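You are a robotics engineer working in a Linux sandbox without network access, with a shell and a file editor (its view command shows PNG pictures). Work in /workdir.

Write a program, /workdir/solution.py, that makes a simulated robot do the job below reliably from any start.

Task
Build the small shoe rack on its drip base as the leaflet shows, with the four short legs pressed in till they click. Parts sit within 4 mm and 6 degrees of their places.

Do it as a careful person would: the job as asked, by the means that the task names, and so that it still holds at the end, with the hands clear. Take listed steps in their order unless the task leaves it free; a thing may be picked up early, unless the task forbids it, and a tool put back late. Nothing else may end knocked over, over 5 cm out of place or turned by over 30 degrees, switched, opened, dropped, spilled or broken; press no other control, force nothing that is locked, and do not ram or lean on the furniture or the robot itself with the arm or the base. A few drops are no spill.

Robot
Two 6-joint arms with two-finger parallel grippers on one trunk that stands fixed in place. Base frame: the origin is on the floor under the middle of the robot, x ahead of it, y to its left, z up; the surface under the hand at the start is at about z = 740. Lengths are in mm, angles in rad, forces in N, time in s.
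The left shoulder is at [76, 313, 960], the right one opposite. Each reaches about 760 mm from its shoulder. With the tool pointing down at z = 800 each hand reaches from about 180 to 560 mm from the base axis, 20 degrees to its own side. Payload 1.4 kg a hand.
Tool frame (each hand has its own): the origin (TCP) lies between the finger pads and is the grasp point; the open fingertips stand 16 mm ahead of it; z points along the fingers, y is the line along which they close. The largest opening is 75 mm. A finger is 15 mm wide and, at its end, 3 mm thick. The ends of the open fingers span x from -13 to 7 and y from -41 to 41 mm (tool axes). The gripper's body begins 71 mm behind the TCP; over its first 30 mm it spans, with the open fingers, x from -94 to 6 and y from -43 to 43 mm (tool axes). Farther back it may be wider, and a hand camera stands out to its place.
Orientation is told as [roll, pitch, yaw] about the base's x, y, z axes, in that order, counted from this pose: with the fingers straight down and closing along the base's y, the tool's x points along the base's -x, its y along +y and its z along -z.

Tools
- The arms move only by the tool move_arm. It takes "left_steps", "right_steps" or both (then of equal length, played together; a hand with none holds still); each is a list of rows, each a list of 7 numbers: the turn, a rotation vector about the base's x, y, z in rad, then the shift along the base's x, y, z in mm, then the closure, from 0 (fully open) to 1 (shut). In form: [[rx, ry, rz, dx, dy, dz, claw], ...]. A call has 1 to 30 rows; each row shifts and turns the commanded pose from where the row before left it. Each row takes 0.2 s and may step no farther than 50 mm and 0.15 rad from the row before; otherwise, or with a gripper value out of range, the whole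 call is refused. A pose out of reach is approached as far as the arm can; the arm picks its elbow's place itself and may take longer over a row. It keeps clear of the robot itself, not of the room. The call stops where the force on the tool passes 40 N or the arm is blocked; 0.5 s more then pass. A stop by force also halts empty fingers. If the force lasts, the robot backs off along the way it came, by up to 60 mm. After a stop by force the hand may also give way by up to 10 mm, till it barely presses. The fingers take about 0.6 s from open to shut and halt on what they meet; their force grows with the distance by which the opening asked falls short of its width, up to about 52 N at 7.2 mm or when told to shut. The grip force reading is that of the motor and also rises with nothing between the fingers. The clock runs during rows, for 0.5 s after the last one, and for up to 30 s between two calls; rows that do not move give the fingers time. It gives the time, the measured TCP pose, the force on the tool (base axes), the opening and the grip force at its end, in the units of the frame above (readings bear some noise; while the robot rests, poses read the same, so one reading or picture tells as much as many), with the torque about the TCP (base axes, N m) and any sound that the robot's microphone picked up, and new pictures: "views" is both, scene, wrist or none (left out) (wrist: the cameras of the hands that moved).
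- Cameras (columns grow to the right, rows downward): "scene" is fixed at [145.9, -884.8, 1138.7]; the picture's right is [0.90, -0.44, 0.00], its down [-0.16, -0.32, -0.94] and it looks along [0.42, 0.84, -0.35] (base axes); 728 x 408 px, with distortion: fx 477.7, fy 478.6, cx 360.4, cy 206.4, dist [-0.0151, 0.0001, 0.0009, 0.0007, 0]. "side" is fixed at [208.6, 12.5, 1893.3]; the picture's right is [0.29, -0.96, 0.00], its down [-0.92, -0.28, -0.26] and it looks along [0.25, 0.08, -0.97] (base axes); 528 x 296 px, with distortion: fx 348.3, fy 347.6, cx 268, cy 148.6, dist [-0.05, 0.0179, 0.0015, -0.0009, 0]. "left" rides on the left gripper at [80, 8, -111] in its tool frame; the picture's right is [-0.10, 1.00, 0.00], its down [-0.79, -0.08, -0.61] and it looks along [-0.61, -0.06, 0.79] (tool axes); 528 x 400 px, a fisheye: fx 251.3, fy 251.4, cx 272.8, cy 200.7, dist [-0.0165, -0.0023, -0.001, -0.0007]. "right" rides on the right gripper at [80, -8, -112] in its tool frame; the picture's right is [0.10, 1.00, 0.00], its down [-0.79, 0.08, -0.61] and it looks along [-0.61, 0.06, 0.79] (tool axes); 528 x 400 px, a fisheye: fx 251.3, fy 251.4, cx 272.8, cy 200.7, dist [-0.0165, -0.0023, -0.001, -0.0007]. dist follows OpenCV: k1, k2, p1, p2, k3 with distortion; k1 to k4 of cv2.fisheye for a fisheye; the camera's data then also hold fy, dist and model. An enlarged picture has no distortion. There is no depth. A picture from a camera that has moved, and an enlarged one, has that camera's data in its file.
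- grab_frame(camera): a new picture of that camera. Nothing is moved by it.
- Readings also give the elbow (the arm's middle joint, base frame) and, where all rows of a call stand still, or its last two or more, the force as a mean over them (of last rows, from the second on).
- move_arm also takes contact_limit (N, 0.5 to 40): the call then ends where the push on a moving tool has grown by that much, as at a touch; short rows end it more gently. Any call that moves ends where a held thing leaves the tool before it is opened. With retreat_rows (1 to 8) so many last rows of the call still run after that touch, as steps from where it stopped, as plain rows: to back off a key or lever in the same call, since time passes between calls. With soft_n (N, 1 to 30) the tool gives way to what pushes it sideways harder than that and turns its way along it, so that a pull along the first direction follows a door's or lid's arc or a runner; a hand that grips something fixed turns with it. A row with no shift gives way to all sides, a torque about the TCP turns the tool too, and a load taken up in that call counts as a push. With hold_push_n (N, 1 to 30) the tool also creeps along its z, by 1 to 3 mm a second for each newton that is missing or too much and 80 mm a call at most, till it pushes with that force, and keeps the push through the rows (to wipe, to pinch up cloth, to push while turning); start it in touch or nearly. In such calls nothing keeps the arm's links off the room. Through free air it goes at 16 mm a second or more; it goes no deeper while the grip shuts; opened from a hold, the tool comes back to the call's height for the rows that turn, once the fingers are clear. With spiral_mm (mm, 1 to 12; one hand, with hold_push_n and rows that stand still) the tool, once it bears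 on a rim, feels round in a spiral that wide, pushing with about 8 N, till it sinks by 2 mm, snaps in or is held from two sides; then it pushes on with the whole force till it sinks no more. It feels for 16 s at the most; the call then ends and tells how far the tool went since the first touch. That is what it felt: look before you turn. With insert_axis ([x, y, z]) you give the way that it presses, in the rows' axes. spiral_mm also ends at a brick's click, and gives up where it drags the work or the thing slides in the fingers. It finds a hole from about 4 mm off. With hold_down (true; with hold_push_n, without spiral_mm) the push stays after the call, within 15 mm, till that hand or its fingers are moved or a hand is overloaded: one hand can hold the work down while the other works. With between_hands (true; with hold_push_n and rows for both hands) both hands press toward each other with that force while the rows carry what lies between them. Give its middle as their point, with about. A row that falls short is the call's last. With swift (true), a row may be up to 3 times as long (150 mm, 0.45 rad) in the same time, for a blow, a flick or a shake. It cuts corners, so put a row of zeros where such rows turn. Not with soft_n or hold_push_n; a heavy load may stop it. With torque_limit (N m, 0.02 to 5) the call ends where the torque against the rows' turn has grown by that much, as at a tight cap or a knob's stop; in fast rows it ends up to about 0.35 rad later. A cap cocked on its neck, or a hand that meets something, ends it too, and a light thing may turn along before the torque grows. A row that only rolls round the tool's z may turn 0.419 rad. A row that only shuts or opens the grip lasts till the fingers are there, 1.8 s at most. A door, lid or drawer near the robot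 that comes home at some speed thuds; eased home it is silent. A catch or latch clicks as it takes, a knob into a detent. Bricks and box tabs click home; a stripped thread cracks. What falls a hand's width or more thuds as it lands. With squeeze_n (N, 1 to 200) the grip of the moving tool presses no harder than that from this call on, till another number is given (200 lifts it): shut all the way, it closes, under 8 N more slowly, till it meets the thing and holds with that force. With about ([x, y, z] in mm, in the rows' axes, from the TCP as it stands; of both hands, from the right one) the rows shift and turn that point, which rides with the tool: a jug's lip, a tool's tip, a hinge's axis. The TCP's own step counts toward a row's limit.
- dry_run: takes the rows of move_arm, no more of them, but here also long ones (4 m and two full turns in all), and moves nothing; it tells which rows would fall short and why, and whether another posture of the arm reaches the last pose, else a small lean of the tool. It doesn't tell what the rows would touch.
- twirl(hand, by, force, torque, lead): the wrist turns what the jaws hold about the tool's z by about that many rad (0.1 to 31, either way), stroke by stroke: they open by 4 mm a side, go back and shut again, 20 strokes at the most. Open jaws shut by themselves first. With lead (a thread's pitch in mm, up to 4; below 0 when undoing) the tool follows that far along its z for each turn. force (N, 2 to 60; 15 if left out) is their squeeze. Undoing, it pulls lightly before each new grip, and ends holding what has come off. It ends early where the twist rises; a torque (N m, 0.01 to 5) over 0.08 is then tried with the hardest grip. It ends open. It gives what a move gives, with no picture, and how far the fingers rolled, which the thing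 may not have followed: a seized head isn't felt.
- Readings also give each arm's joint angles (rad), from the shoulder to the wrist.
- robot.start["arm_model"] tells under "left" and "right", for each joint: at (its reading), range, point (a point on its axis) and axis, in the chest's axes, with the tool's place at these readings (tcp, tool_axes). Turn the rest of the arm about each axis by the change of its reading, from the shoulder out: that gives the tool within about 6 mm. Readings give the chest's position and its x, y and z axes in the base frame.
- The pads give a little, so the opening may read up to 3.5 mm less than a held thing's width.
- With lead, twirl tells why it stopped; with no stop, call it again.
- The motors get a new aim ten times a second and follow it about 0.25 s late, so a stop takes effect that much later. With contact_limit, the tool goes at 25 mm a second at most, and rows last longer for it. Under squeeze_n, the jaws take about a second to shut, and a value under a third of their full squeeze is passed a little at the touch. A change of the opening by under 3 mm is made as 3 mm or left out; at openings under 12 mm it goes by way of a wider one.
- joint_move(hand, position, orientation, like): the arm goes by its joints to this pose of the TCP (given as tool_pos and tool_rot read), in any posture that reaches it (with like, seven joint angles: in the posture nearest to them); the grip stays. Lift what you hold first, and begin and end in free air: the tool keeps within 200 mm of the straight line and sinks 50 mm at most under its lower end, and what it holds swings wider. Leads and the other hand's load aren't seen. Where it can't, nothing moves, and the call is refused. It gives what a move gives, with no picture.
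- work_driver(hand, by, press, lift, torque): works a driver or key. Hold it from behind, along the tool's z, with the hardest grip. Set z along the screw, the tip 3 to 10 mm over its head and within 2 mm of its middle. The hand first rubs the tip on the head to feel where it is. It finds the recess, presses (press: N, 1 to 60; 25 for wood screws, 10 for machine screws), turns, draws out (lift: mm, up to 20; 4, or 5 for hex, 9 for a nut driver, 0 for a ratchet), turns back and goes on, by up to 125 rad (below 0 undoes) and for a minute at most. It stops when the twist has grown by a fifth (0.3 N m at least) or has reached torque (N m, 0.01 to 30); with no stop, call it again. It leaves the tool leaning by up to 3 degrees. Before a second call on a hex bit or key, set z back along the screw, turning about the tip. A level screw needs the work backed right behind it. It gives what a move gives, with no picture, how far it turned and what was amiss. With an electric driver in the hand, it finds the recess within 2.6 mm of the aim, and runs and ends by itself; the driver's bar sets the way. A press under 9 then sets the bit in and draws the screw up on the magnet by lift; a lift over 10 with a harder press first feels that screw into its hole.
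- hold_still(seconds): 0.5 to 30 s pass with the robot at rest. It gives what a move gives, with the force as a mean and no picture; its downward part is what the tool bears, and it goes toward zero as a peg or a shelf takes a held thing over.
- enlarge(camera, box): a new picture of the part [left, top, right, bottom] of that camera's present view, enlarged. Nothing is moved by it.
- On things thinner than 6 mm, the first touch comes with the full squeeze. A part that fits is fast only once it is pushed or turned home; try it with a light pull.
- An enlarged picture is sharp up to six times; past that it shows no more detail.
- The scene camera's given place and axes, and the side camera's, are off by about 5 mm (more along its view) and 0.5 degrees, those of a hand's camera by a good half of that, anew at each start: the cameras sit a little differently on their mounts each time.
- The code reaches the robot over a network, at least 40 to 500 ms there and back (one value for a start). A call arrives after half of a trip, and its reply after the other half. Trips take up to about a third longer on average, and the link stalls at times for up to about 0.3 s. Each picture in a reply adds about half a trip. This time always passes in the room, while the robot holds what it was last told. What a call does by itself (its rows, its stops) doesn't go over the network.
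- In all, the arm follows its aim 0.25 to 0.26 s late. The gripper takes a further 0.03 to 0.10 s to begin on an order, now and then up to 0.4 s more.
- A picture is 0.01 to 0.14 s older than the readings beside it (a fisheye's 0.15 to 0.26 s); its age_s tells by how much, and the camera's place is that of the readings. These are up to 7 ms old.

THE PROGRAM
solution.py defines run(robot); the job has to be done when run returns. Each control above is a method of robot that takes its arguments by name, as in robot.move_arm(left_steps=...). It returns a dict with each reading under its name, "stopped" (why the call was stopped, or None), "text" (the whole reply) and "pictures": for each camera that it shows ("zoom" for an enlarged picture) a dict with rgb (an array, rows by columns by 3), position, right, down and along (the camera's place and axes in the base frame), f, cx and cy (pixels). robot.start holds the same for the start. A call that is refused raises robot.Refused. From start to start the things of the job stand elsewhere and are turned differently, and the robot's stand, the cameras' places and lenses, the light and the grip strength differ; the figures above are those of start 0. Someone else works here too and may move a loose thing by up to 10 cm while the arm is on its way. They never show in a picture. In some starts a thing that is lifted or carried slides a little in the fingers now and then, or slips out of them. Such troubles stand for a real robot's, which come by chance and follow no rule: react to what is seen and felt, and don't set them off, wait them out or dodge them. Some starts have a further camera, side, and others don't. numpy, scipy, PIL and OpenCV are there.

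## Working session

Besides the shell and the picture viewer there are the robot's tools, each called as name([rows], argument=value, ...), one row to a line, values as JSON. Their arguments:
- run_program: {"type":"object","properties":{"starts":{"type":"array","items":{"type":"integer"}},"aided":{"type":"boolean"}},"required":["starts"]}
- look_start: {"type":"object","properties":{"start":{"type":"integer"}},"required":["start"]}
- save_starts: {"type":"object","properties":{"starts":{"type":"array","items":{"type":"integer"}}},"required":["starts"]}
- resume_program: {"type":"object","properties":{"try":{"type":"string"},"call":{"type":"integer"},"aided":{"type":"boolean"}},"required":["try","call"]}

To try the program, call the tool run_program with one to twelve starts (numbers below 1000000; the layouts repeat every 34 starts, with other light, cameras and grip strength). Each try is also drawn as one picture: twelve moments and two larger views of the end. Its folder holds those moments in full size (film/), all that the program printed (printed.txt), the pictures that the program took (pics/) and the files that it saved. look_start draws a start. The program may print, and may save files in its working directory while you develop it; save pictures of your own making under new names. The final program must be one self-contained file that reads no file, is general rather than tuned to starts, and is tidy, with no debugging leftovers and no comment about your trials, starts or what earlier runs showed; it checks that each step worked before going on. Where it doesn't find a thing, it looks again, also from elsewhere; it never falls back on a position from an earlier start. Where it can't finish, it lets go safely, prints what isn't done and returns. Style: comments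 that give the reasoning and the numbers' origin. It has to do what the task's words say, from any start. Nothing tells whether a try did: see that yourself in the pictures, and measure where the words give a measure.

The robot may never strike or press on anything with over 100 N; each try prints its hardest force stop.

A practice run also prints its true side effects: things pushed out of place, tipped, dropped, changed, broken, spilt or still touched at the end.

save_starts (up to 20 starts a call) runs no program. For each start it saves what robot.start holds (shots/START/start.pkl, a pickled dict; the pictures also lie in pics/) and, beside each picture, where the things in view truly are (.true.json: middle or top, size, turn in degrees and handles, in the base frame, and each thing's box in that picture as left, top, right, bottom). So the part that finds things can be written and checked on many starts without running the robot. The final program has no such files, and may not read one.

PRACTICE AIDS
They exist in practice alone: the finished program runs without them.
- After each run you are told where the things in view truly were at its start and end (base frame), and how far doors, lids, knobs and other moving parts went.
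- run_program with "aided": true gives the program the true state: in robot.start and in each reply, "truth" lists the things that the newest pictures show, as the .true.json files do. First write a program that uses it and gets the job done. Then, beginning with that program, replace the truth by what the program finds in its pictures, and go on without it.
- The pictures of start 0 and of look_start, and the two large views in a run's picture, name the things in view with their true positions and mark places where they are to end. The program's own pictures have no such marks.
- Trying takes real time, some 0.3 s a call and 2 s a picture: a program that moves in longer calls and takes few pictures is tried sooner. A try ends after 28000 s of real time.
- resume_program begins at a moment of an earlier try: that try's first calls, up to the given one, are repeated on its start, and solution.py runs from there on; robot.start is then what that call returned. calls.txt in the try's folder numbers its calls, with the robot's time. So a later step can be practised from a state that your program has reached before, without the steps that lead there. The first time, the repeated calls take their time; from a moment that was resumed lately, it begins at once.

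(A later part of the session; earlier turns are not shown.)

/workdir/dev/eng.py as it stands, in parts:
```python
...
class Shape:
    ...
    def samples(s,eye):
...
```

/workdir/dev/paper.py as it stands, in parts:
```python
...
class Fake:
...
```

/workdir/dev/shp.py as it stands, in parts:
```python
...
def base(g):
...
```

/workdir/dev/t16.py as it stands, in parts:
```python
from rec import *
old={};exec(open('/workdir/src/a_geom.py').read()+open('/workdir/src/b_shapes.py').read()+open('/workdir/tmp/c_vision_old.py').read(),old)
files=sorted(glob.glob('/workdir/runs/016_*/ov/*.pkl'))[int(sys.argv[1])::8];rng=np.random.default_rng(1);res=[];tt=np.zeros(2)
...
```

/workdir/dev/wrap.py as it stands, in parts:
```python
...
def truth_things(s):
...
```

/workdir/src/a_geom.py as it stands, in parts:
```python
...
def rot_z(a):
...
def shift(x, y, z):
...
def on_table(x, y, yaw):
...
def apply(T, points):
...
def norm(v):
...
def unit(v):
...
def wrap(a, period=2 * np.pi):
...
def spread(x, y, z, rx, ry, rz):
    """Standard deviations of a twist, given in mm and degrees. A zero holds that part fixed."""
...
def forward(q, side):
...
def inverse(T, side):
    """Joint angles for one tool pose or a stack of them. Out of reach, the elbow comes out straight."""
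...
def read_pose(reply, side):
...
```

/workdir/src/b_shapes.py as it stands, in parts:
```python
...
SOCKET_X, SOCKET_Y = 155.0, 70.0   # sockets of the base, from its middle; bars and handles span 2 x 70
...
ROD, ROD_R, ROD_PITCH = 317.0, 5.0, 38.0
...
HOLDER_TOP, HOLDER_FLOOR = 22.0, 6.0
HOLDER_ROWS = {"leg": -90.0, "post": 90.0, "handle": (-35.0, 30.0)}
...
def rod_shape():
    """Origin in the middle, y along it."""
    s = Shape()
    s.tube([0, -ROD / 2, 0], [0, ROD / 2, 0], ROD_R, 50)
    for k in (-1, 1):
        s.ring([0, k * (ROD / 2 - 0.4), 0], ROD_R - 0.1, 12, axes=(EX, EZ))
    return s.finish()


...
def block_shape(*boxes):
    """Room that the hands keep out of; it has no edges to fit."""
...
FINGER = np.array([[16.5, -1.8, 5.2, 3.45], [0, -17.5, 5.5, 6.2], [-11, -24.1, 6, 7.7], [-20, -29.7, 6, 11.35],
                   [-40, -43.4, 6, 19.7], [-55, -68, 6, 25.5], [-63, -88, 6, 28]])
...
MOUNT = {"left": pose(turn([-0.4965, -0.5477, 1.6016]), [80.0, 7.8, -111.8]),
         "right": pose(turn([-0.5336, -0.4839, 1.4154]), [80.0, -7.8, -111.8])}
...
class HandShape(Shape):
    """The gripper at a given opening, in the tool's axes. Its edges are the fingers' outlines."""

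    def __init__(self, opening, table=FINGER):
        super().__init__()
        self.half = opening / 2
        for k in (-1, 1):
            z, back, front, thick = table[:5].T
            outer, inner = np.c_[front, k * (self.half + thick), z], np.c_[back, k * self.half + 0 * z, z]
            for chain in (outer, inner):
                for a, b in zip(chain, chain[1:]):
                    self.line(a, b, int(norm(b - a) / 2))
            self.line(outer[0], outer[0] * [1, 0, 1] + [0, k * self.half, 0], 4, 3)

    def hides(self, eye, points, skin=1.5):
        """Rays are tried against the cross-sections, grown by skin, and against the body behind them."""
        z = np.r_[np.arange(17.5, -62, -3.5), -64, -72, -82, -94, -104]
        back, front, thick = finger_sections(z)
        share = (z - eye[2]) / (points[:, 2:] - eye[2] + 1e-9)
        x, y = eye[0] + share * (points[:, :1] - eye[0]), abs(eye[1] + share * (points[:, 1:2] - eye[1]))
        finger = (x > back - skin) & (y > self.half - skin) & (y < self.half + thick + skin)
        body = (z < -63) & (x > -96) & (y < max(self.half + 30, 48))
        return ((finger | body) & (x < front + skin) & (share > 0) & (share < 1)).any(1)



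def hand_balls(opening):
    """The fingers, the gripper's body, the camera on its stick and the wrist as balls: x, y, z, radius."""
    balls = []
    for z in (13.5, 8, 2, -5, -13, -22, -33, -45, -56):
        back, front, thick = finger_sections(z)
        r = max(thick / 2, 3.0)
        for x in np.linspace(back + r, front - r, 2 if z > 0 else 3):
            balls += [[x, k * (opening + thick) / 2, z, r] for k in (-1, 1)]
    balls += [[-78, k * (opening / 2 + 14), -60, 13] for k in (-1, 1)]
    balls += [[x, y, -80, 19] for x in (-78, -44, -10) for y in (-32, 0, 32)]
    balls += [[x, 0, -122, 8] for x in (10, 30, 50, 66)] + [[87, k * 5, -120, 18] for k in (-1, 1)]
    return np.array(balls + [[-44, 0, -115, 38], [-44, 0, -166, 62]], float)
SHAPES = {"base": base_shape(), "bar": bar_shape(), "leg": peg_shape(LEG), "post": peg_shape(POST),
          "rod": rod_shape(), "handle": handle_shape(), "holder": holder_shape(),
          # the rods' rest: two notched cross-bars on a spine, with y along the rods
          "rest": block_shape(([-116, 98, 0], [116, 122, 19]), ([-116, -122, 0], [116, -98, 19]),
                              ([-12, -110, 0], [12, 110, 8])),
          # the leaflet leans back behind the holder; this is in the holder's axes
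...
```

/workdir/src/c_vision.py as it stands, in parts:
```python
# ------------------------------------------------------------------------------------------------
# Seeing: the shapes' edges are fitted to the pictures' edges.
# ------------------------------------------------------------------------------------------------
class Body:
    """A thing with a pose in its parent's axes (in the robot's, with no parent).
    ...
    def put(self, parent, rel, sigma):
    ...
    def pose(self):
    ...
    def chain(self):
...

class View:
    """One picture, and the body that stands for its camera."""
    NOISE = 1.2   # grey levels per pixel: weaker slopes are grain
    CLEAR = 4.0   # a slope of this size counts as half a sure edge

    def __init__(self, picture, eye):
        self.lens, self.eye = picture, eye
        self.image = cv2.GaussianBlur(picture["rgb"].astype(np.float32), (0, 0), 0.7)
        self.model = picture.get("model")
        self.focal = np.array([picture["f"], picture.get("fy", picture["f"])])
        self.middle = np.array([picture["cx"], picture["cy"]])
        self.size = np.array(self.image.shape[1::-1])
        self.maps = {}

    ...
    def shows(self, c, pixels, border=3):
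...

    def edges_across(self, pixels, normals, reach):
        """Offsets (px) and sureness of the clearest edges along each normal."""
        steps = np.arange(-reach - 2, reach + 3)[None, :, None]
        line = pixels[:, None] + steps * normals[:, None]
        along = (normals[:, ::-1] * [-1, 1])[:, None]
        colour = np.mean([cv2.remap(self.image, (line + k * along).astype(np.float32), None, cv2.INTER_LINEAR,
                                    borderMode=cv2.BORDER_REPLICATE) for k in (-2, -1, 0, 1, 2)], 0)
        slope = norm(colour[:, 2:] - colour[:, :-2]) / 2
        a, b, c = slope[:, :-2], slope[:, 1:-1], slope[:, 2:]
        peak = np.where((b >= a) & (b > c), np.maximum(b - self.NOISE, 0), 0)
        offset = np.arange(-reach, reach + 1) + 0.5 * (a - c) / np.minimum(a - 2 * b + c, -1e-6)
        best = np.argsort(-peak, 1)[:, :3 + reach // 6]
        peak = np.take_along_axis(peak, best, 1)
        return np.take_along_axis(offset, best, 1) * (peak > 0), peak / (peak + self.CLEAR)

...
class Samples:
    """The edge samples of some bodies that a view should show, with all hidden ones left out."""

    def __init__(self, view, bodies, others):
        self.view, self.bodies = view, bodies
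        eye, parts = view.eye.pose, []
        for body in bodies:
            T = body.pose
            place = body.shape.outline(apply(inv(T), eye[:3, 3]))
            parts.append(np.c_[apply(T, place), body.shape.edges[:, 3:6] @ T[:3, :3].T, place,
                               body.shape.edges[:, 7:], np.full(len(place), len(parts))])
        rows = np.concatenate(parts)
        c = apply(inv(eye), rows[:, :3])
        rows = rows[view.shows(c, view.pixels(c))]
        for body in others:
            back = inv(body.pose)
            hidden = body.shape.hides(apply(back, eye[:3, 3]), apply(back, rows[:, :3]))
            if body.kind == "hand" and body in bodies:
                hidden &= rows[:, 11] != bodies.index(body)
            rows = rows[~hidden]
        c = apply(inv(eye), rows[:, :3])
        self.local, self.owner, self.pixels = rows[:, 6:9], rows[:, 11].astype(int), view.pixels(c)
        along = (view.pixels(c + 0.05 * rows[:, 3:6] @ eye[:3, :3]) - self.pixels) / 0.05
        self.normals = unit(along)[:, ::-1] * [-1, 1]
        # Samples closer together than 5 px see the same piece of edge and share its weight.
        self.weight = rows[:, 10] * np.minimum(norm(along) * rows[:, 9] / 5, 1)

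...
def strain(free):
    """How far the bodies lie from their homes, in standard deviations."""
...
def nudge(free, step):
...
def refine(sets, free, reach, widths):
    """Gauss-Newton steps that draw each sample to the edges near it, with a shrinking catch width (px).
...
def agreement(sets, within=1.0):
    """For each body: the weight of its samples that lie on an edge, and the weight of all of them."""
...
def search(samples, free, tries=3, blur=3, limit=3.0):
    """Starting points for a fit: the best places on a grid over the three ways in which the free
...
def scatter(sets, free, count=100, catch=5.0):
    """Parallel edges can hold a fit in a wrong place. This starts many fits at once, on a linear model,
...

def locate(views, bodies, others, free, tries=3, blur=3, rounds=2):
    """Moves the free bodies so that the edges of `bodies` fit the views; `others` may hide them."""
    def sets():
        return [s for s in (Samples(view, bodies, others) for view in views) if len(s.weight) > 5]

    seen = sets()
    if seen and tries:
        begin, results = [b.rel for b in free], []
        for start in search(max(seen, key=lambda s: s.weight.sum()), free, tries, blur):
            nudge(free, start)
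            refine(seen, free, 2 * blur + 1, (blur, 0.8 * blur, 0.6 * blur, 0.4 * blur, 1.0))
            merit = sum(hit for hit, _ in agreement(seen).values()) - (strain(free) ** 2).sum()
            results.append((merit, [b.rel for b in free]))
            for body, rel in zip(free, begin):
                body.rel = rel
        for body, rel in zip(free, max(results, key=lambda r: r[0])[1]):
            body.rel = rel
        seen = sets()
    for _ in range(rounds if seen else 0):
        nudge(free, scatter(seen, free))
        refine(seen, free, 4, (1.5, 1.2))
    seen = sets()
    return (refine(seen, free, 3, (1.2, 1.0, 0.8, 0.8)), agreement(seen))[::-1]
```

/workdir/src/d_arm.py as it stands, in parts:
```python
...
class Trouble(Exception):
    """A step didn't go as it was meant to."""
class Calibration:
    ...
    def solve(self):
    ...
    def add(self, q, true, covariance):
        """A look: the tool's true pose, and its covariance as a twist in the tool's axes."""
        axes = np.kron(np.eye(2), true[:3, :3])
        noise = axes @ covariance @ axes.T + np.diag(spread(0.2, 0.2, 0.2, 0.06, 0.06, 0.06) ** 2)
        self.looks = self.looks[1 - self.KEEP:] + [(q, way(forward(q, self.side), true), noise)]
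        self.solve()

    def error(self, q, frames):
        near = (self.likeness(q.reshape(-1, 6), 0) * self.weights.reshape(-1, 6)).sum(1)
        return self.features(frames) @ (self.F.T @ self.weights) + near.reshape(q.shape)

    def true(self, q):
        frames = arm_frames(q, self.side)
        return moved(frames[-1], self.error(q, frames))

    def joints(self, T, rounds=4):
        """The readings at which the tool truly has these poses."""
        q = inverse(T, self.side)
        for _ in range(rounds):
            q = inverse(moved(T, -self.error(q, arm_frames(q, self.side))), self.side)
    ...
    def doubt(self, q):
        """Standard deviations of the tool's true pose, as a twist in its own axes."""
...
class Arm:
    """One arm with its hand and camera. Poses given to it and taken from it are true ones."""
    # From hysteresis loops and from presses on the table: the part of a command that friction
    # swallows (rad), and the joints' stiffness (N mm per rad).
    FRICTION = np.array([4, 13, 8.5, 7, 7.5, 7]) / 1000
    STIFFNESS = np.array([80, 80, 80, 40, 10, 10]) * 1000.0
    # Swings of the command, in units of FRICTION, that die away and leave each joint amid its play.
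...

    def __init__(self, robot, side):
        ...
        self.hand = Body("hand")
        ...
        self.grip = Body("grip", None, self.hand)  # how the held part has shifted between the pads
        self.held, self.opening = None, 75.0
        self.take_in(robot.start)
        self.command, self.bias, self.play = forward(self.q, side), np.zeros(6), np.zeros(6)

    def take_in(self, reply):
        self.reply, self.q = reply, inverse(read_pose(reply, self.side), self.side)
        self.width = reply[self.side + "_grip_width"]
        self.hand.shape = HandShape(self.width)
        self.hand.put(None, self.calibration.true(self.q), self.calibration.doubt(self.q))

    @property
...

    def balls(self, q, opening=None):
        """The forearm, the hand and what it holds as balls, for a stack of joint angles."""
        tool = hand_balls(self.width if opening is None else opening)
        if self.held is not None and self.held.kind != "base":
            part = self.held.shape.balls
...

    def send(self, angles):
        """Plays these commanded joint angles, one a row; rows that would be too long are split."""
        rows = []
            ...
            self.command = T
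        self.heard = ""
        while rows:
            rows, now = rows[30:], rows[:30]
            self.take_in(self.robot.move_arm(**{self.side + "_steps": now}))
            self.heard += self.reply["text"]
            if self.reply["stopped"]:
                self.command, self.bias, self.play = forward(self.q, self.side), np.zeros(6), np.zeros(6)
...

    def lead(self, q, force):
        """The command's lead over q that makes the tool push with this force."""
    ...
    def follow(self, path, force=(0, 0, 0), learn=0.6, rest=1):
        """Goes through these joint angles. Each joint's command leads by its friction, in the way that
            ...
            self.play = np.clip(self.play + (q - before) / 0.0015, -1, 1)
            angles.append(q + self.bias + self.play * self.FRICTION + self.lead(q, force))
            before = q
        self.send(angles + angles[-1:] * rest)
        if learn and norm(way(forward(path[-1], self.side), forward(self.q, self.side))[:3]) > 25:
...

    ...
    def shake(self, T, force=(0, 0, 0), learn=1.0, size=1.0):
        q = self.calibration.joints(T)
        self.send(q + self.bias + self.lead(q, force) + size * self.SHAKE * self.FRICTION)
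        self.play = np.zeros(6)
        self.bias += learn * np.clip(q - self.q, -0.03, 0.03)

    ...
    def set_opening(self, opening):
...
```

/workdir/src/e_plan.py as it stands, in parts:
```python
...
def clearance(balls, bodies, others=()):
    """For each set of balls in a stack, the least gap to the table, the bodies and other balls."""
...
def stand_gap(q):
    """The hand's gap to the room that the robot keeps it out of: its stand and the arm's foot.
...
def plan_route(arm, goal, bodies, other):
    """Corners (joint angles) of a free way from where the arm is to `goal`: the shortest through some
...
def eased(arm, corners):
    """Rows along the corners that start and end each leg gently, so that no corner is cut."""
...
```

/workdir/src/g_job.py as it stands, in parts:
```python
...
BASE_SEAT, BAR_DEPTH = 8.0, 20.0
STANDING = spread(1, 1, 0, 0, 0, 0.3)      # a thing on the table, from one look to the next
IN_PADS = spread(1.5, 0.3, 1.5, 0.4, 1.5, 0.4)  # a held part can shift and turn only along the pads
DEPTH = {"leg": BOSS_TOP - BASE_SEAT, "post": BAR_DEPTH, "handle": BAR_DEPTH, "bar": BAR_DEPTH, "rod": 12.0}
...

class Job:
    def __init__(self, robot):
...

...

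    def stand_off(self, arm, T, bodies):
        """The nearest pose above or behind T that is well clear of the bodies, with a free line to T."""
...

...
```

```bash
cd /workdir; cp -r src tmp/src_v1; python3 - <<'E'
import re
p='src/c_vision.py';s=open(p).read()
s=s.replace('''    """One picture, and the body that stands for its camera."""''','''    """One picture, the body that stands for its camera, and the bodies that may hide things from it."""''')
s=s.replace('''    def __init__(self, picture, eye):
        self.lens, self.eye = picture, eye
''','''    def __init__(self, picture, eye, screens=list):
        self.lens, self.eye, self.screens = picture, eye, screens
''')
s=s.replace('''    def edges_across(self''','''    def sees(self, points, but=()):
        """Which of these points the picture shows. The bodies in `but` count as clear."""
        eye = self.eye.pose
        c = apply(inv(eye), points)
        seen = self.shows(c, self.pixels(c))
        seen[seen] = ~hidden(eye[:3, 3], points[seen], [b for b in self.screens() if b not in but])
        return seen

    def edges_across(self''')
s=s.replace('''class View:
''','''def hidden(eye, points, bodies):
    result = np.zeros(len(points), bool)
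    for body in bodies:
        back = inv(body.pose)
        result[~result] = body.shape.hides(apply(back, eye), apply(back, points[~result]))
    return result


class View:
''')
s=s.replace('''    def __init__(self, view, bodies, others):''','''    def __init__(self, view, bodies):''')
s=s.replace('''        c = apply(inv(eye), rows[:, :3])
        rows = rows[view.shows(c, view.pixels(c))]
        for body in others:
            back = inv(body.pose)
            hidden = body.shape.hides(apply(back, eye[:3, 3]), apply(back, rows[:, :3]))
            if body.kind == "hand" and body in bodies:
                hidden &= rows[:, 11] != bodies.index(body)
            rows = rows[~hidden]
''','''        rows = rows[view.sees(rows[:, :3])]
''')
i=s.index('def locate(')
s=s[:i]+'''def samples(views, bodies):
    return [s for s in (Samples(view, bodies) for view in views if bodies) if len(s.weight) > 5]


def merit(sets, free):
    return sum(hit for hit, _ in agreement(sets).values()) - (strain(free) ** 2).sum()


def locate(views, bodies, free, tries=3, blur=3, rounds=2):
    """Moves the free bodies so that the edges of `bodies` fit the views. Returns the information matrix."""
    seen = samples(views, bodies)
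    if seen and tries:
        begin, results = [b.rel for b in free], []
        for start in [np.zeros(6 * len(free))] + search(max(seen, key=lambda s: s.weight.sum()), free, tries, blur):
            nudge(free, start)
            refine(seen, free, 2 * blur + 1, (blur, 0.8 * blur, 0.6 * blur, 0.4 * blur, 1.0))
            results.append((merit(seen, free), [b.rel for b in free]))
            for body, rel in zip(free, begin):
                body.rel = rel
        for body, rel in zip(free, max(results, key=lambda r: r[0])[1]):
            body.rel = rel
        seen = samples(views, bodies)
    for _ in range(rounds if seen else 0):
        nudge(free, scatter(seen, free))
        refine(seen, free, 4, (1.5, 1.2))
    return refine(samples(views, bodies), free, 3, (1.2, 1.0, 0.8, 0.8))


# ------------------------------------------------------------------------------------------------
# Finding: a thing that stands anywhere on the table is first sought by its colour.
# ------------------------------------------------------------------------------------------------
STUFF = {"base": 0, "bar": 1, "handle": 1, "leg": 2, "post": 2, "rod": 2}  # blue, black, steel
CELL = 4.0  # mm between the places that are tried


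def stuff_maps(view, but=()):
    """For each stuff, whether each pixel looks like it (+1) or not (-1); 0 where a known thing shows.

    Light and colour cast vary, so colours are taken as log ratios to the table's wood, the warmest stuff
    there. On that scale the base is 0.35 darker, black parts 1.1; grey is 0.5 cooler and the base 0.6.
    """
    eye, (width, height) = view.eye.pose, view.size
    rays = view.rays(np.mgrid[1:height:3, 1:width:3][::-1].reshape(2, -1).T) @ eye[:3, :3].T
    floor = eye[:3, 3] + rays * (eye[2, 3] - TABLE - 1) / np.maximum(-rays[:, 2:], 0.05)
    free = view.sees(floor, but) & (rays[:, 2] < -0.05)
    colour = np.log(view.image + 6)
    bright, cool = colour.mean(2), colour[..., 2] - colour[..., 0]
    table = np.c_[bright[1::3, 1::3].ravel(), cool[1::3, 1::3].ravel()][free & (norm(floor[:, :2] - [560, 0]) < 480)]
    if len(table) < 100:
        return np.zeros((3, height, width), np.float32)
    wood = np.median(table[table[:, 1] < np.median(table[:, 1])], 0)
    black, grey = np.clip((wood[0] - bright - 0.4) / 0.4, 0, 1), np.clip((cool - wood[1] - 0.12) / 0.25, 0, 1)
    maps = np.array([grey * (1 - black / 2) * np.clip((wood[0] - bright + 0.2) / 0.2, 0, 1), black, grey * (1 - black)])
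    free = cv2.resize(free.reshape(len(range(1, height, 3)), -1).astype(np.float32), (width, height))
    return ((2 * maps - 1) * free).astype(np.float32)


def marks(bodies):
    """Points inside the bodies and just beside them, on a few levels: x, y, z, stuff, weight."""
    rng, rows = np.random.default_rng(0), []
    for stuff in {STUFF[b.kind] for b in bodies}:
        group = [b for b in bodies if STUFF[b.kind] == stuff]
        corners = np.concatenate([apply(b.pose, list(itertools.product(*zip(b.shape.low, b.shape.high)))) for b in group])
        points = rng.uniform(corners.min(0) - [18, 18, 0], corners.max(0) + [18, 18, 0], (12000, 3))

        def gaps():
            return np.min([b.shape.distance(apply(inv(b.pose), points)) for b in group], 0)

        points[:, 2] = rng.choice(np.percentile(points[gaps() < -2, 2], [20, 50, 80]), len(points))
        gap = gaps()
        for chosen, sign in ((points[gap < -2][:50], 1), (points[(gap > 8) & (gap < 18)][:50], -1)):
            rows.append(np.c_[chosen, np.tile([stuff, sign / len(chosen)], (len(chosen), 1))])
    rows = np.concatenate(rows)
    rows[:, 4] /= abs(rows[:, 4]).sum()
    return rows


def scan(view, maps, points, middle, reach, count):
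    """The best shifts and turns over the table, within `reach` of `middle`, for marks that are given about
    the origin. Returns (score, pose) pairs; a score of 1 means that every mark fits."""
    size = norm(points[:, :2]).max()
    pad, n = int(size / CELL) + 2, 2 * int(reach / CELL) + 1
    steps = (np.arange(n + 2 * pad) - pad - n // 2) * CELL
    x, y = np.meshgrid(middle[0] + steps, middle[1] + steps, indexing="ij")
    planes = {}
    for z, stuff in {tuple(p) for p in points[:, 2:4]}:
        c = apply(inv(view.eye.pose), np.stack([x, y, 0 * x + z], -1))
        planes[z, stuff] = cv2.remap(maps[int(stuff)], view.pixels(c).astype(np.float32), None, cv2.INTER_LINEAR)
    yaws = np.linspace(0, 2 * np.pi, 2 * int(np.pi * size / (1.6 * CELL)), endpoint=False)
    peaks = []
    for yaw in yaws:
        score = np.zeros((n, n), np.float32)
        for (i, j), p in zip(np.round(points[:, :3] @ rot_z(yaw)[:2].T / CELL).astype(int) + pad, points):
            cv2.scaleAdd(planes[p[2], p[3]][i:i + n, j:j + n], p[4], score, score)
        for i, j in np.argwhere((score > 0.3) & (score == cv2.dilate(score, np.ones((9, 9))))):
            peaks.append((score[i, j], x[i + pad, j + pad], y[i + pad, j + pad], yaw))
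    peaks, best = np.array(sorted(peaks, reverse=True)).reshape(-1, 4), []
    while len(peaks) and len(best) < count:
        score, px, py, yaw = peaks[0]
        best.append((score, pose(rot_z(yaw), [px, py, 0])))
        peaks = peaks[(norm(peaks[:, 1:3] - [px, py]) > 22) | (abs(wrap(peaks[:, 3] - yaw)) > 25 * DEG)]
    return best
'''
open(p,'w').write(s)

p='src/b_shapes.py';s=open(p).read()
s=s.replace('''        return ((finger | body) & (x < front + skin) & (share > 0) & (share < 1)).any(1)


''','''        return ((finger | body) & (x < front + skin) & (share > 0) & (share < 1)).any(1)


class Balls:
    """An arm as the other arm's camera sees it."""

    def __init__(self, balls):
        self.middles, self.radii = balls[:, :3], balls[:, 3] + 2.5  # closes the gaps between the balls

    def hides(self, eye, points):
        along = unit(points - eye) @ (self.middles - eye).T
        beside = ((self.middles - eye) ** 2).sum(1) - along**2
        return ((beside < self.radii**2) & (along > 0) & (along < norm(points - eye)[:, None] + self.radii)).any(1)

''')
s=s.replace('''s.ring([0, k * (ROD / 2 - 0.4), 0], ROD_R - 0.1, 12, axes=(EX, EZ))''','''s.ring([0, k * (ROD / 2 - 0.4), 0], ROD_R - 0.1, 18, 1.5, axes=(EX, EZ))''')
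s=s.replace("def __init__(self, opening, table=FINGER):","def __init__(self, opening):").replace("table[:5].T","FINGER[:5].T")
open(p,'w').write(s)

p='src/d_arm.py';s=open(p).read()
s=s.replace('''    STIFFNESS = np.array''','''    SLACK = np.array([2.8, 0, 0, 0, 1.8, 1]) / 1000
    STIFFNESS = np.array''')
s=s.replace('''    # From hysteresis loops and from presses on the table: the part of a command that friction
    # swallows (rad), and the joints' stiffness (N mm per rad).''','''    # From hysteresis loops and from presses on the table: the part of a command that friction swallows,
    # the gears' slack that the readings don't show (both rad), and the joints' stiffness (N mm per rad).''')
s=s.replace('''        self.held, self.opening = None, 75.0
        self.take_in(robot.start)''','''        self.held, self.opening, self.clicked, self.lag = None, 75.0, False, np.zeros(6)
        self.view = View(robot.start["pictures"][side], self.eye)
        self.take_in(robot.start)
        locate([self.view], [self.hand], [self.eye])  # the fingers in the picture tell how the camera sits
        self.eye.put(self.hand, self.eye.rel, np.zeros(6))''')
s=s.replace('''self.reply, self.q = reply, inverse(read_pose(reply, self.side), self.side)
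        self.width = reply[self.side + "_grip_width"]
        self.hand.shape = HandShape(self.width)
        self.hand.put(None, self.calibration.true(self.q), self.calibration.doubt(self.q))
''','''self.reply, self.q = reply, inverse(read_pose(reply, self.side), self.side) - self.lag
        self.width, self.has_looked = reply[self.side + "_grip_width"], False
        self.hand.shape = HandShape(self.width)
        self.reckon()

    def reckon(self):
        self.hand.put(None, self.calibration.true(self.q), 1.5 * self.calibration.doubt(self.q))
''')
s=s.replace('''        self.heard = ""
''','').replace('''            self.heard += self.reply["text"]
''','''            self.clicked |= "snap" in self.reply["text"]
''')
s=s.replace('''self.play * self.FRICTION + self.lead(q, force))
            before = q
''','''self.play * (self.FRICTION + self.SLACK) + self.lead(q, force))
            before = q
        self.lag = self.play * self.SLACK
''')
s=s.replace('''        self.send(q + self.bias + self.lead(q, force) + size * self.SHAKE * self.FRICTION)
        self.play = np.zeros(6)
''','''        self.play, self.lag = np.zeros(6), np.zeros(6)
        self.send(q + self.bias + self.lead(q, force) + size * self.SHAKE * (self.FRICTION + self.SLACK))
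''')
s=s.replace('''        self.looks = self.looks[1 - self.KEEP:] + [(q, way(forward(q, self.side), true), noise)]
        self.solve()
''','''        self.looks = self.looks[1 - self.KEEP:] + [(q, way(forward(q, self.side), true), noise)]
        self.solve()

    def sway(self):
        """How the looks' errors would change if all things were shifted (x, y) or turned over the table."""
        A = np.zeros((len(self.q), 6, 3))
        A[:, 0, 0] = A[:, 1, 1] = A[:, 5, 2] = 1
        A[:, :3, 2] = np.cross(EZ, forward(self.q, self.side)[:, :3, 3])
        return A.reshape(-1, 3)

    def follow_room(self, change):
        errors = (self.sway() @ change).reshape(-1, 6)
        self.looks = [(q, error + more, noise) for (q, error, noise), more in zip(self.looks, errors)]
        self.solve()
''')
open(p,'w').write(s)
E
cat > src/f_scene.py <<'E'

# ------------------------------------------------------------------------------------------------
# The table: what stands on it, where to look at it from, and how to get about over it.
# ------------------------------------------------------------------------------------------------
STANDING = spread(0.7, 0.7, 0, 0, 0, 0.2)  # a thing on the table, from one look to the next
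NEW = spread(5, 5, 0, 0, 0, 2.5)           # a thing that was found by its colour
FITS, GONE = 0.62, 0.45  # share of a thing's edges that is found: about 0.8 in the right place, 0.3 elsewhere


def kit():
    """The things that are sought, each with what stands in it, all about the origin."""
    def make(kind, parent=None, rel=None, sigma=None):
        return Body(kind, SHAPES[kind], parent, on_table(0, 0, 0) if rel is None else rel, sigma)

    holder, rest = make("holder"), make("rest")
    parts = [make(kind, holder, shift(HOLDER_ROWS[kind], y, HOLDER_FLOOR), spread(0.3, 0.3, 0, 1, 1, 0))
             for kind in ("leg", "post") for y in np.linspace(-SOCKET_Y, SOCKET_Y, 4)]
    parts += [make("handle", holder, shift(x, 0, HOLDER_FLOOR), spread(0.5, 0.5, 0, 0, 1, 0.3)) for x in HOLDER_ROWS["handle"]]
    rods = [make("rod", rest, shift((k - 2.5) * ROD_PITCH, 0, 23), spread(0.5, 1.5, 0, 0, 0, 0.1)) for k in range(6)]
    return [[make("base")], [holder] + parts, [rest] + rods] + [[make("bar")] for _ in range(4)]


def lookouts(side):
    """Joint angles, well inside their ranges, at which the camera faces the table."""
    q = np.random.default_rng(0).uniform([-1.4, -0.9, 0.8, -1.35, -0.9, -1.7], [0.6, 1.0, 2.7, 1.0, 0.9, 1.7], (40000, 6))
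    q[:, 0] *= SIDE[side]
    eyes = np.concatenate([forward(part, side) @ MOUNT[side] for part in np.split(q, 10)])
    clear = eyes[:, :3, :3] @ unit([0, -0.4, 1])  # the middle of the picture's part above the fingers
    q = q[(clear[:, 2] < -0.25) & (eyes[:, 2, 3] > TABLE + 130) & (eyes[:, 0, 3] > 170)]
    return q[stand_gap(q) > 30]


class Table:
    def __init__(self, robot):
        self.robot, self.things, self.eyes = robot, [], []
        self.arms = [Arm(robot, side) for side in SIDE]
        self.lookouts = {arm: lookouts(arm.side) for arm in self.arms}

    def other(self, arm):
        return self.arms[arm is self.arms[0]]

    def obstacles(self, *but):
        return [b for b in self.things if b not in but and b.chain()[-1].kind != "hand"]

    def family(self, body):
        return [b for b in self.things if body in b.chain()]

    # -- getting about ---------------------------------------------------------------------------
    def go(self, arm, T):
        corners = plan_route(arm, arm.calibration.joints(T), self.obstacles(), self.other(arm))
        arm.follow(eased(arm, corners), rest=2)

    def park(self, arm):
        k = SIDE[arm.side]
        T = pose(aim(k * 10 * DEG, 30 * DEG), [350, k * 430, 1060])
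        if norm(way(arm.pose, T)[:3]) > 40:
            self.go(arm, T)

    # -- looking ---------------------------------------------------------------------------------
    def screens(self, arm):
        """What may hide things from this arm's camera, but for its own hand."""
        other = self.other(arm)
        balls = other.balls(other.q[None], loaded=False)[0]
        return [b for b in self.things if len(b.shape.edges)] + [Body("arm", Balls(balls))]

    def picture(self, arm, points=None):
        """A new picture of this arm's camera; with points, an enlarged one of the room around them."""
        if points is None:
            picture = self.robot.grab_frame(camera=arm.side)["pictures"][arm.side]
        else:  # the 528 px span 170 mm or more: on a finer scale the shapes' own errors would show
            c = apply(inv(arm.eye.pose), points)
            pixels = arm.view.pixels(c)
            half = max(np.ptp(pixels, axis=0).max() / 2 + 12, np.clip(arm.view.focal[0] * 85 / norm(c).mean(), 44, 70))
            middle = np.clip((pixels.min(0) + pixels.max(0)) / 2, half, arm.view.size - half)
            box = np.r_[middle - half, middle + half].astype(int).tolist()
            picture = self.robot.enlarge(camera=arm.side, box=box)["pictures"]["zoom"]
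        own = [arm.hand, self.screens(arm)[-1]]
        return View(picture, arm.eye, lambda: own + [b for b in self.things if len(b.shape.edges)])

    def shares(self, views):
        """For each thing of which enough shows, the share of its edges that lie where they should."""
        score = agreement(samples(views, [b for b in self.things if len(b.shape.edges)]))
        return {body: hit / total for body, (hit, total) in score.items() if total > 6}

    def look(self, arms, focus=(), close=None):
        """Fits the hands, what they hold and the things in `focus` to new pictures. `close` gives sets of
        points of which enlarged pictures are taken as well. Returns the things' shares."""
        things = [b for b in self.things if len(b.shape.edges)]
        world = [b for b in things if b in self.obstacles()]
        fresh = [arm for arm in arms if not arm.has_looked or close is None]
        views = []
        for arm in fresh:
            arm.view = self.picture(arm)
            views.append(arm.view)
            self.orient(arm, world)
        loose = [b for b in focus if b.parent is None or b.parent.kind != "grip"]
        loose += [arm.grip for arm in self.arms if arm.held]
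        roots = [b for b in self.obstacles() if b.parent is None and b.sigma.any() and b not in loose]
        free = [arm.hand for arm in arms] + loose + roots
        for body in loose:
            locate(views, [b for b in things if body in b.chain()], [body], tries=2)
        for points in close() if close else ():
            for arm in arms:
                if arm.view.sees(points, things).all() and (len(arms) == 1 or not arm.held):
                    views.append(self.picture(arm, points))
        for body in free[:len(arms) + len(loose)] * (len(views) > 1):
            locate(views, things if body.kind == "hand" else [b for b in things if body in b.chain()], [body], 0, rounds=1)
        covariance = 4 * np.linalg.inv(locate(views, things, free, tries=0))
        for k, arm in enumerate(arms):
            hit, total = sum(agreement(samples([arm.view], world)).values(), np.zeros(2))
            if arm in fresh and hit > GONE * total:
                sigma = arm.hand.sigma
                arm.calibration.add(arm.q, arm.pose, covariance[6 * k:6 * k + 6, 6 * k:6 * k + 6] * np.outer(sigma, sigma))
            arm.has_looked = True
        for body in free:
            if body.parent is None or body.kind == "grip":
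                body.home = body.rel
        self.views = views
        return self.shares(views)

    def orient(self, arm, world):
        """Fits the hand to its picture. A thing that isn't where it was is sought in the same picture."""
        locate([arm.view], world, [arm.hand], blur=6 if arm.hand.sigma[3:].max() > 2 * DEG else 3)
        score = agreement(samples([arm.view], world))
        for root in [b for b in self.obstacles() if b.parent is None and b.sigma.any()]:
            family = self.family(root)
            hit, total = sum((score.get(b, 0) for b in family), np.zeros(2))
            if total > 25 and hit < GONE * total and self.find(arm, family, root.pose[:2, 3], 130):
                arm.hand.rel = arm.hand.home
                locate([arm.view], world, [arm.hand, root])

    def lookout(self, arm, points, worth, room=30):
        """The tool pose from which the points, or the sets of them, are best seen. worth(eyes) gives, for
        each place of the camera, the worth of seeing each of them. Returns the total worth too."""
        q, other = self.lookouts[arm], self.other(arm)
        eyes = arm.calibration.true(q) @ arm.eye.rel
        value = worth(eyes[:, :3, 3]) * np.exp(-0.04 * norm(q - arm.q))[:, None]
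        for k, group in enumerate(points):
            value[:, k] *= in_sight((group - eyes[:, None, :3, 3]) @ eyes[:, :3, :3]).all(1)
        best = np.argsort(-value.sum(1))[:1200]
        balls = arm.balls(q[best], 0) + [0, 0, 0, room]
        best = best[clearance(balls, self.obstacles(), other.balls(other.q[None])[0]) > 10][:70]
        screens, flat = self.screens(arm), points.reshape(-1, 3)
        totals = [value[k] @ (1 - hidden(eyes[k, :3, 3], flat, screens).reshape(points.shape[:2]).mean(1)) ** 2 for k in best]
        if not len(best) or max(totals) <= 0:
            return None
        return arm.calibration.true(q[best[np.argmax(totals)]])

    # -- finding ---------------------------------------------------------------------------------
    def find(self, arm, family, middle, reach):
        """Seeks a thing with what stands in it in the arm's last picture, within `reach` of `middle`."""
        root, view, before = family[0], arm.view, (self.things, family[0].rel, family[0].sigma, arm.pose)
        self.things = self.things + [b for b in family if b not in self.things]
        shown, first = [b for b in family if len(b.shape.edges)], not arm.calibration.looks
        attitude = root.rel = on_table(0, 0, 0)
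        points = marks([b for b in family if b.kind in STUFF])
        results = []
        for score, T in scan(view, stuff_maps(view, family), points, middle, reach, 4):
            if view.sees(apply(T, points[:, :3]), family).mean() > 0.75 - 0.3 * (reach < 200):
                root.put(None, T @ attitude, NEW * (8 if first else 1))
                arm.hand.rel = before[3]
                free = [root, arm.hand] if first else [root]
                if first:
                    refine(samples([view], shown), free, 18, (9, 7, 5, 4, 3, 2))
                locate([view], shown, free, tries=0 if first else 2)
                found = agreement(samples([view], shown))
                hit, total = sum(found.values(), np.zeros(2))
                self.note_find(root, score, hit, total, min((h / t for h, t in found.values() if t > 10), default=0))
                if hit > FITS * total > 15 and all(h > GONE * t for h, t in found.values() if t > 10):
                    results.append((hit - 0.5 * total, root.rel, arm.pose))
        if not results:
            self.things, rel, sigma, arm.hand.rel = before
            root.put(None, rel, sigma)
            return False
        _, rel, arm.hand.rel = max(results, key=lambda r: r[0])
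        root.put(None, rel, NEW)
        if root.kind == "bar":
            self.face_bar(root, [view, self.picture(arm, apply(rel, root.shape.balls[:, :3]))])
        return True

    def note_find(self, *a):
        pass

    def face_bar(self, bar, views):
        """Tells to which side a bar's pockets open, by fitting it both ways round."""
        start, results = bar.rel, []
        for yaw in (0, np.pi):
            bar.put(None, start @ pose(rot_z(yaw)), NEW / 2)
            locate(views, [bar], [bar], tries=2)
            hit, total = sum(agreement(samples(views, [bar])).values(), np.zeros(2))
            results.append((hit - 0.5 * total, bar.rel))
        self.note_find(bar, 'face', results[0][0], results[1][0], 0)
        bar.put(None, max(results, key=lambda r: r[0])[1], NEW / 2)

    def recentre(self):
        """The first picture sets the things' axes no better than that hand's readings. This moves all things
        together, over the table, to where the looks of both arms agree best with their readings."""
        both = [(arm.calibration, arm.calibration.sway()) for arm in self.arms]
        change = -np.linalg.solve(sum(A.T @ c.inverse @ A for c, A in both), sum(A.T @ c.weights for c, A in both))
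        for body in self.obstacles():
            if body.parent is None:
                body.put(None, pose(rot_z(change[2]), [*change[:2], 0]) @ body.rel, body.sigma)
        for arm in self.arms:
            arm.calibration.follow_room(change)
            arm.reckon()

    def seek(self, wanted, middle, width, least=0):
        """Looks from place after place, with each arm in turn, till all wanted things are found. Each look is
        aimed at the spots where the first of them may stand, which no look has had wholly in sight."""
        spots = np.array([[x, y, TABLE + 20] for x in range(220, 800, 60) for y in range(-600, 601, 60)], float)
        ring = np.array([[np.cos(a), np.sin(a), 0] for a in np.arange(6) * np.pi / 3])
        eyes, size = [], 150
        for count, arm in zip(range(14), itertools.cycle(self.arms)):
            if not wanted and count >= least:
                return
            if wanted:
                size = 0.8 * norm(np.subtract(wanted[0][0].shape.high, wanted[0][0].shape.low)[:2]) / 2
            points, need = spots[:, None] + size * ring, np.exp(-0.5 * (norm(spots[:, :2] - middle) / width) ** 2)
            for eye in eyes:
                need *= 1 - 0.85 * in_sight(apply(inv(eye), points)).all(1) * overlook(eye[None, :3, 3], spots)[0]
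            T = self.lookout(arm, points, lambda places: need * overlook(places, spots))
            if T is None:
                continue
            if arm.opening:
                arm.set_opening(0)
            self.go(arm, T)
            self.scout(arm, wanted, middle, 2.5 * width)
            eyes.append(arm.eye.pose)
        if wanted:
            raise Trouble(f"the {wanted[0][0].kind} can't be found")

    def scout(self, arm, wanted, middle, reach):
        arm.view = self.picture(arm)
        world = [b for b in self.obstacles() if len(b.shape.edges)]
        if world:
            self.orient(arm, world)
        elif not self.find(arm, wanted[0], middle, reach):
            return
        else:
            wanted.pop(0)
            self.learn(arm)
        missed = set()
        for family in list(wanted):
            if family[0].kind not in missed and self.find(arm, family, middle, reach):
                wanted.remove(family)
            else:
                missed.add(family[0].kind)
        self.learn(arm)
        self.recentre()

    def learn(self, arm):
        world = [b for b in self.obstacles() if len(b.shape.edges)]
        roots = [b for b in self.obstacles() if b.parent is None and b.sigma.any()]
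        self.base.sigma = STANDING
        covariance = 4 * np.linalg.inv(locate([arm.view], world, [arm.hand] + roots, tries=0))
        hit, total = sum(agreement(samples([arm.view], world)).values(), np.zeros(2))
        self.note_find(arm.hand, 'learn', hit, total, 0)
        if hit > GONE * total:
            arm.calibration.add(arm.q, arm.pose, covariance[:6, :6] * np.outer(arm.hand.sigma, arm.hand.sigma))
        for body in roots:
            body.home = body.rel

    def survey(self):
        """Finds all things. Till then the hands keep over the posts' height, and off the leaflet's side."""
        unknown = Body("unknown", block_shape(([150, -900, 0], [1200, 900, 140]), ([560, -900, 0], [1200, 900, 270])),
                       None, on_table(0, 0, 0))
        wanted = kit()
        self.base, holder, self.things = wanted[0][0], wanted[1][0], [unknown]
        self.seek(wanted, [500, 0], 260, least=4)
        self.things = self.things[1:] + [Body("leaflet", SHAPES["leaflet"], None, holder.pose)]


def in_sight(c):
    """Which points, in the camera's axes, show well: off the picture's border and the shut fingers."""
    across, down = np.moveaxis(unit(c[..., :2]) * np.arctan2(norm(c[..., :2]), c[..., 2])[..., None], -1, 0)
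    return (np.hypot(across, down) < 0.92) & (abs(down) < 0.72) & (down < 0.9 * np.maximum(abs(across) - 0.15, 0) - 0.2)


def overlook(eyes, spots):
    """How well (0 to 1) each spot on the table is seen from each place: from near, and from above."""
    distance = cdist(eyes, spots)
    steep = (eyes[:, 2:] - spots[:, 2]) / distance
    return np.clip((750 - distance) / 300, 0, 1) * np.clip((steep - 0.35) / 0.35, 0, 1)
E
python3 - <<'E'
p='/workdir/src/d_arm.py';s=open(p).read()
s=s.replace('''    def balls(self, q, opening=None):''','''    def balls(self, q, opening=None, loaded=True):''').replace('''if self.held is not None and self.held.kind != "base":''','''if loaded and self.held is not None and self.held.kind != "base":''')
open(p,'w').write(s)
p='/workdir/src/g_job.py';s=open(p).read()
i=s.index('class Job:');j=s.index('    def stand_off(')
s=s[:i]+'''class Job(Table):
    steps = ()

'''+s[j:]
s=s.replace("STANDING = spread(1, 1, 0, 0, 0, 0.3)      # a thing on the table, from one look to the next\n","")
open(p,'w').write(s)
E
cat > dev/dbg.py <<'E'
import sys,glob,pickle,time,os
sys.path[:0]=['/workdir/tmp']
for _f in sorted(glob.glob('/workdir/src/[a-z]_*.py')): exec(compile(open(_f).read(),_f,'exec'))
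from mont import mont
np.set_printoptions(precision=2,suppress=True,linewidth=170)
D6=np.array([1,1,1,1/DEG,1/DEG,1/DEG])
def overlay(view,bodies,scale=2,gamma=0.7):
    im=cv2.resize((255*(view.lens['rgb']/255.)**gamma).astype(np.uint8)[:,:,::-1],None,fx=scale,fy=scale,interpolation=cv2.INTER_CUBIC)
    bodies=[b for b in bodies if len(b.shape.edges)]
    if not bodies: return im
    s=Samples(view,bodies)
    for u,k in zip(s.pixels,s.owner): cv2.circle(im,tuple(((u*scale+(scale-1)/2)*16).astype(int)),14,[(0,0,255),(0,255,0),(255,0,255),(0,255,255),(255,255,0),(255,0,0)][k%6],-1,cv2.LINE_AA,4)
    return im
E
cat > dev/t18.py <<'E'
from paper import *
# dry survey: where would it look from?
R=Fake(int(sys.argv[1]));t0=time.time();job=Job(R);print('init',time.time()-t0,[len(q) for q in job.lookouts.values()])
T=truth_things(int(sys.argv[1]))
def scout(self,arm,wanted,middle,reach):
    e=arm.eye.pose;print(arm.side,'tcp',arm.pose[:3,3].round(),'eye',e[:3,3].round(),'q',arm.q,time.time()-t0)
    for b in T:
        if b.parent is None:
            lo,hi=b.shape.low,b.shape.high;c=apply(inv(e)@b.pose,[[x,y,20] for x in np.linspace(lo[0],hi[0],5) for y in np.linspace(lo[1],hi[1],5)])
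            v=in_sight(c).mean();print('   ',b.kind,v,norm(c).mean().round(),end='')
            if v>.8 and norm(c).mean()<600 and not hasattr(b,'f'):
                b.f=1;w=[f for f in wanted if f[0].kind==b.kind][0];wanted.remove(w)
    print()
Job.scout=scout
job.survey()
E
cd dev; export OMP_NUM_THREADS=1 OPENBLAS_NUM_THREADS=1; python3 t18.py 0; python3 t18.py 3
```

```text
init 0.2400341033935547 [6561, 6639]
init 0.24186468124389648 [6561, 6639]Traceback (most recent call last):
  File "/workdir/dev/t18.py", line 15, in <module>
    job.survey()
    ~~~~~~~~~~^^
  File "/workdir/src/f_scene.py", line 269, in survey
    self.seek(wanted, [500, 0], 260, least=4)
    ~~~~~~~~~^^^^^^^^^^^^^^^^^^^^^^^^^^^^^^^^
  File "/workdir/src/f_scene.py", line 225, in seek
    arm.set_opening(0)
    ~~~~~~~~~~~~~~~^^^
  File "/workdir/src/d_arm.py", line 200, in set_opening
    self.send([inverse(self.command, self.side)] * 4)
    ~~~~~~~~~^^^^^^^^^^^^^^^^^^^^^^^^^^^^^^^^^^^^^^^^
  File "/workdir/src/d_arm.py", line 147, in send
    self.take_in(self.robot.move_arm(**{self.side + "_steps": now}))
                 ~~~~~~~~~~~~~~~~~~~^^^^^^^^^^^^^^^^^^^^^^^^^^^^^^^
  File "/workdir/dev/paper.py", line 10, in move_arm
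    s.r[h+'_grip_width']=w if w>1 else s.last[h]-2*MARGIN-1
                                       ^^^^^^
AttributeError: 'Fake' object has no attribute 'last'
Traceback (most recent call last):
  File "/workdir/dev/t18.py", line 15, in <module>
    job.survey()
    ~~~~~~~~~~^^
  File "/workdir/src/f_scene.py", line 269, in survey
    self.seek(wanted, [500, 0], 260, least=4)
    ~~~~~~~~~^^^^^^^^^^^^^^^^^^^^^^^^^^^^^^^^
  File "/workdir/src/f_scene.py", line 225, in seek
    arm.set_opening(0)
    ~~~~~~~~~~~~~~~^^^
  File "/workdir/src/d_arm.py", line 200, in set_opening
    self.send([inverse(self.command, self.side)] * 4)
    ~~~~~~~~~^^^^^^^^^^^^^^^^^^^^^^^^^^^^^^^^^^^^^^^^
  File "/workdir/src/d_arm.py", line 147, in send
    self.take_in(self.robot.move_arm(**{self.side + "_steps": now}))
                 ~~~~~~~~~~~~~~~~~~~^^^^^^^^^^^^^^^^^^^^^^^^^^^^^^^
  File "/workdir/dev/paper.py", line 10, in move_arm
    s.r[h+'_grip_width']=w if w>1 else s.last[h]-2*MARGIN-1
                                       ^^^^^^
AttributeError: 'Fake' object has no attribute 'last'
```

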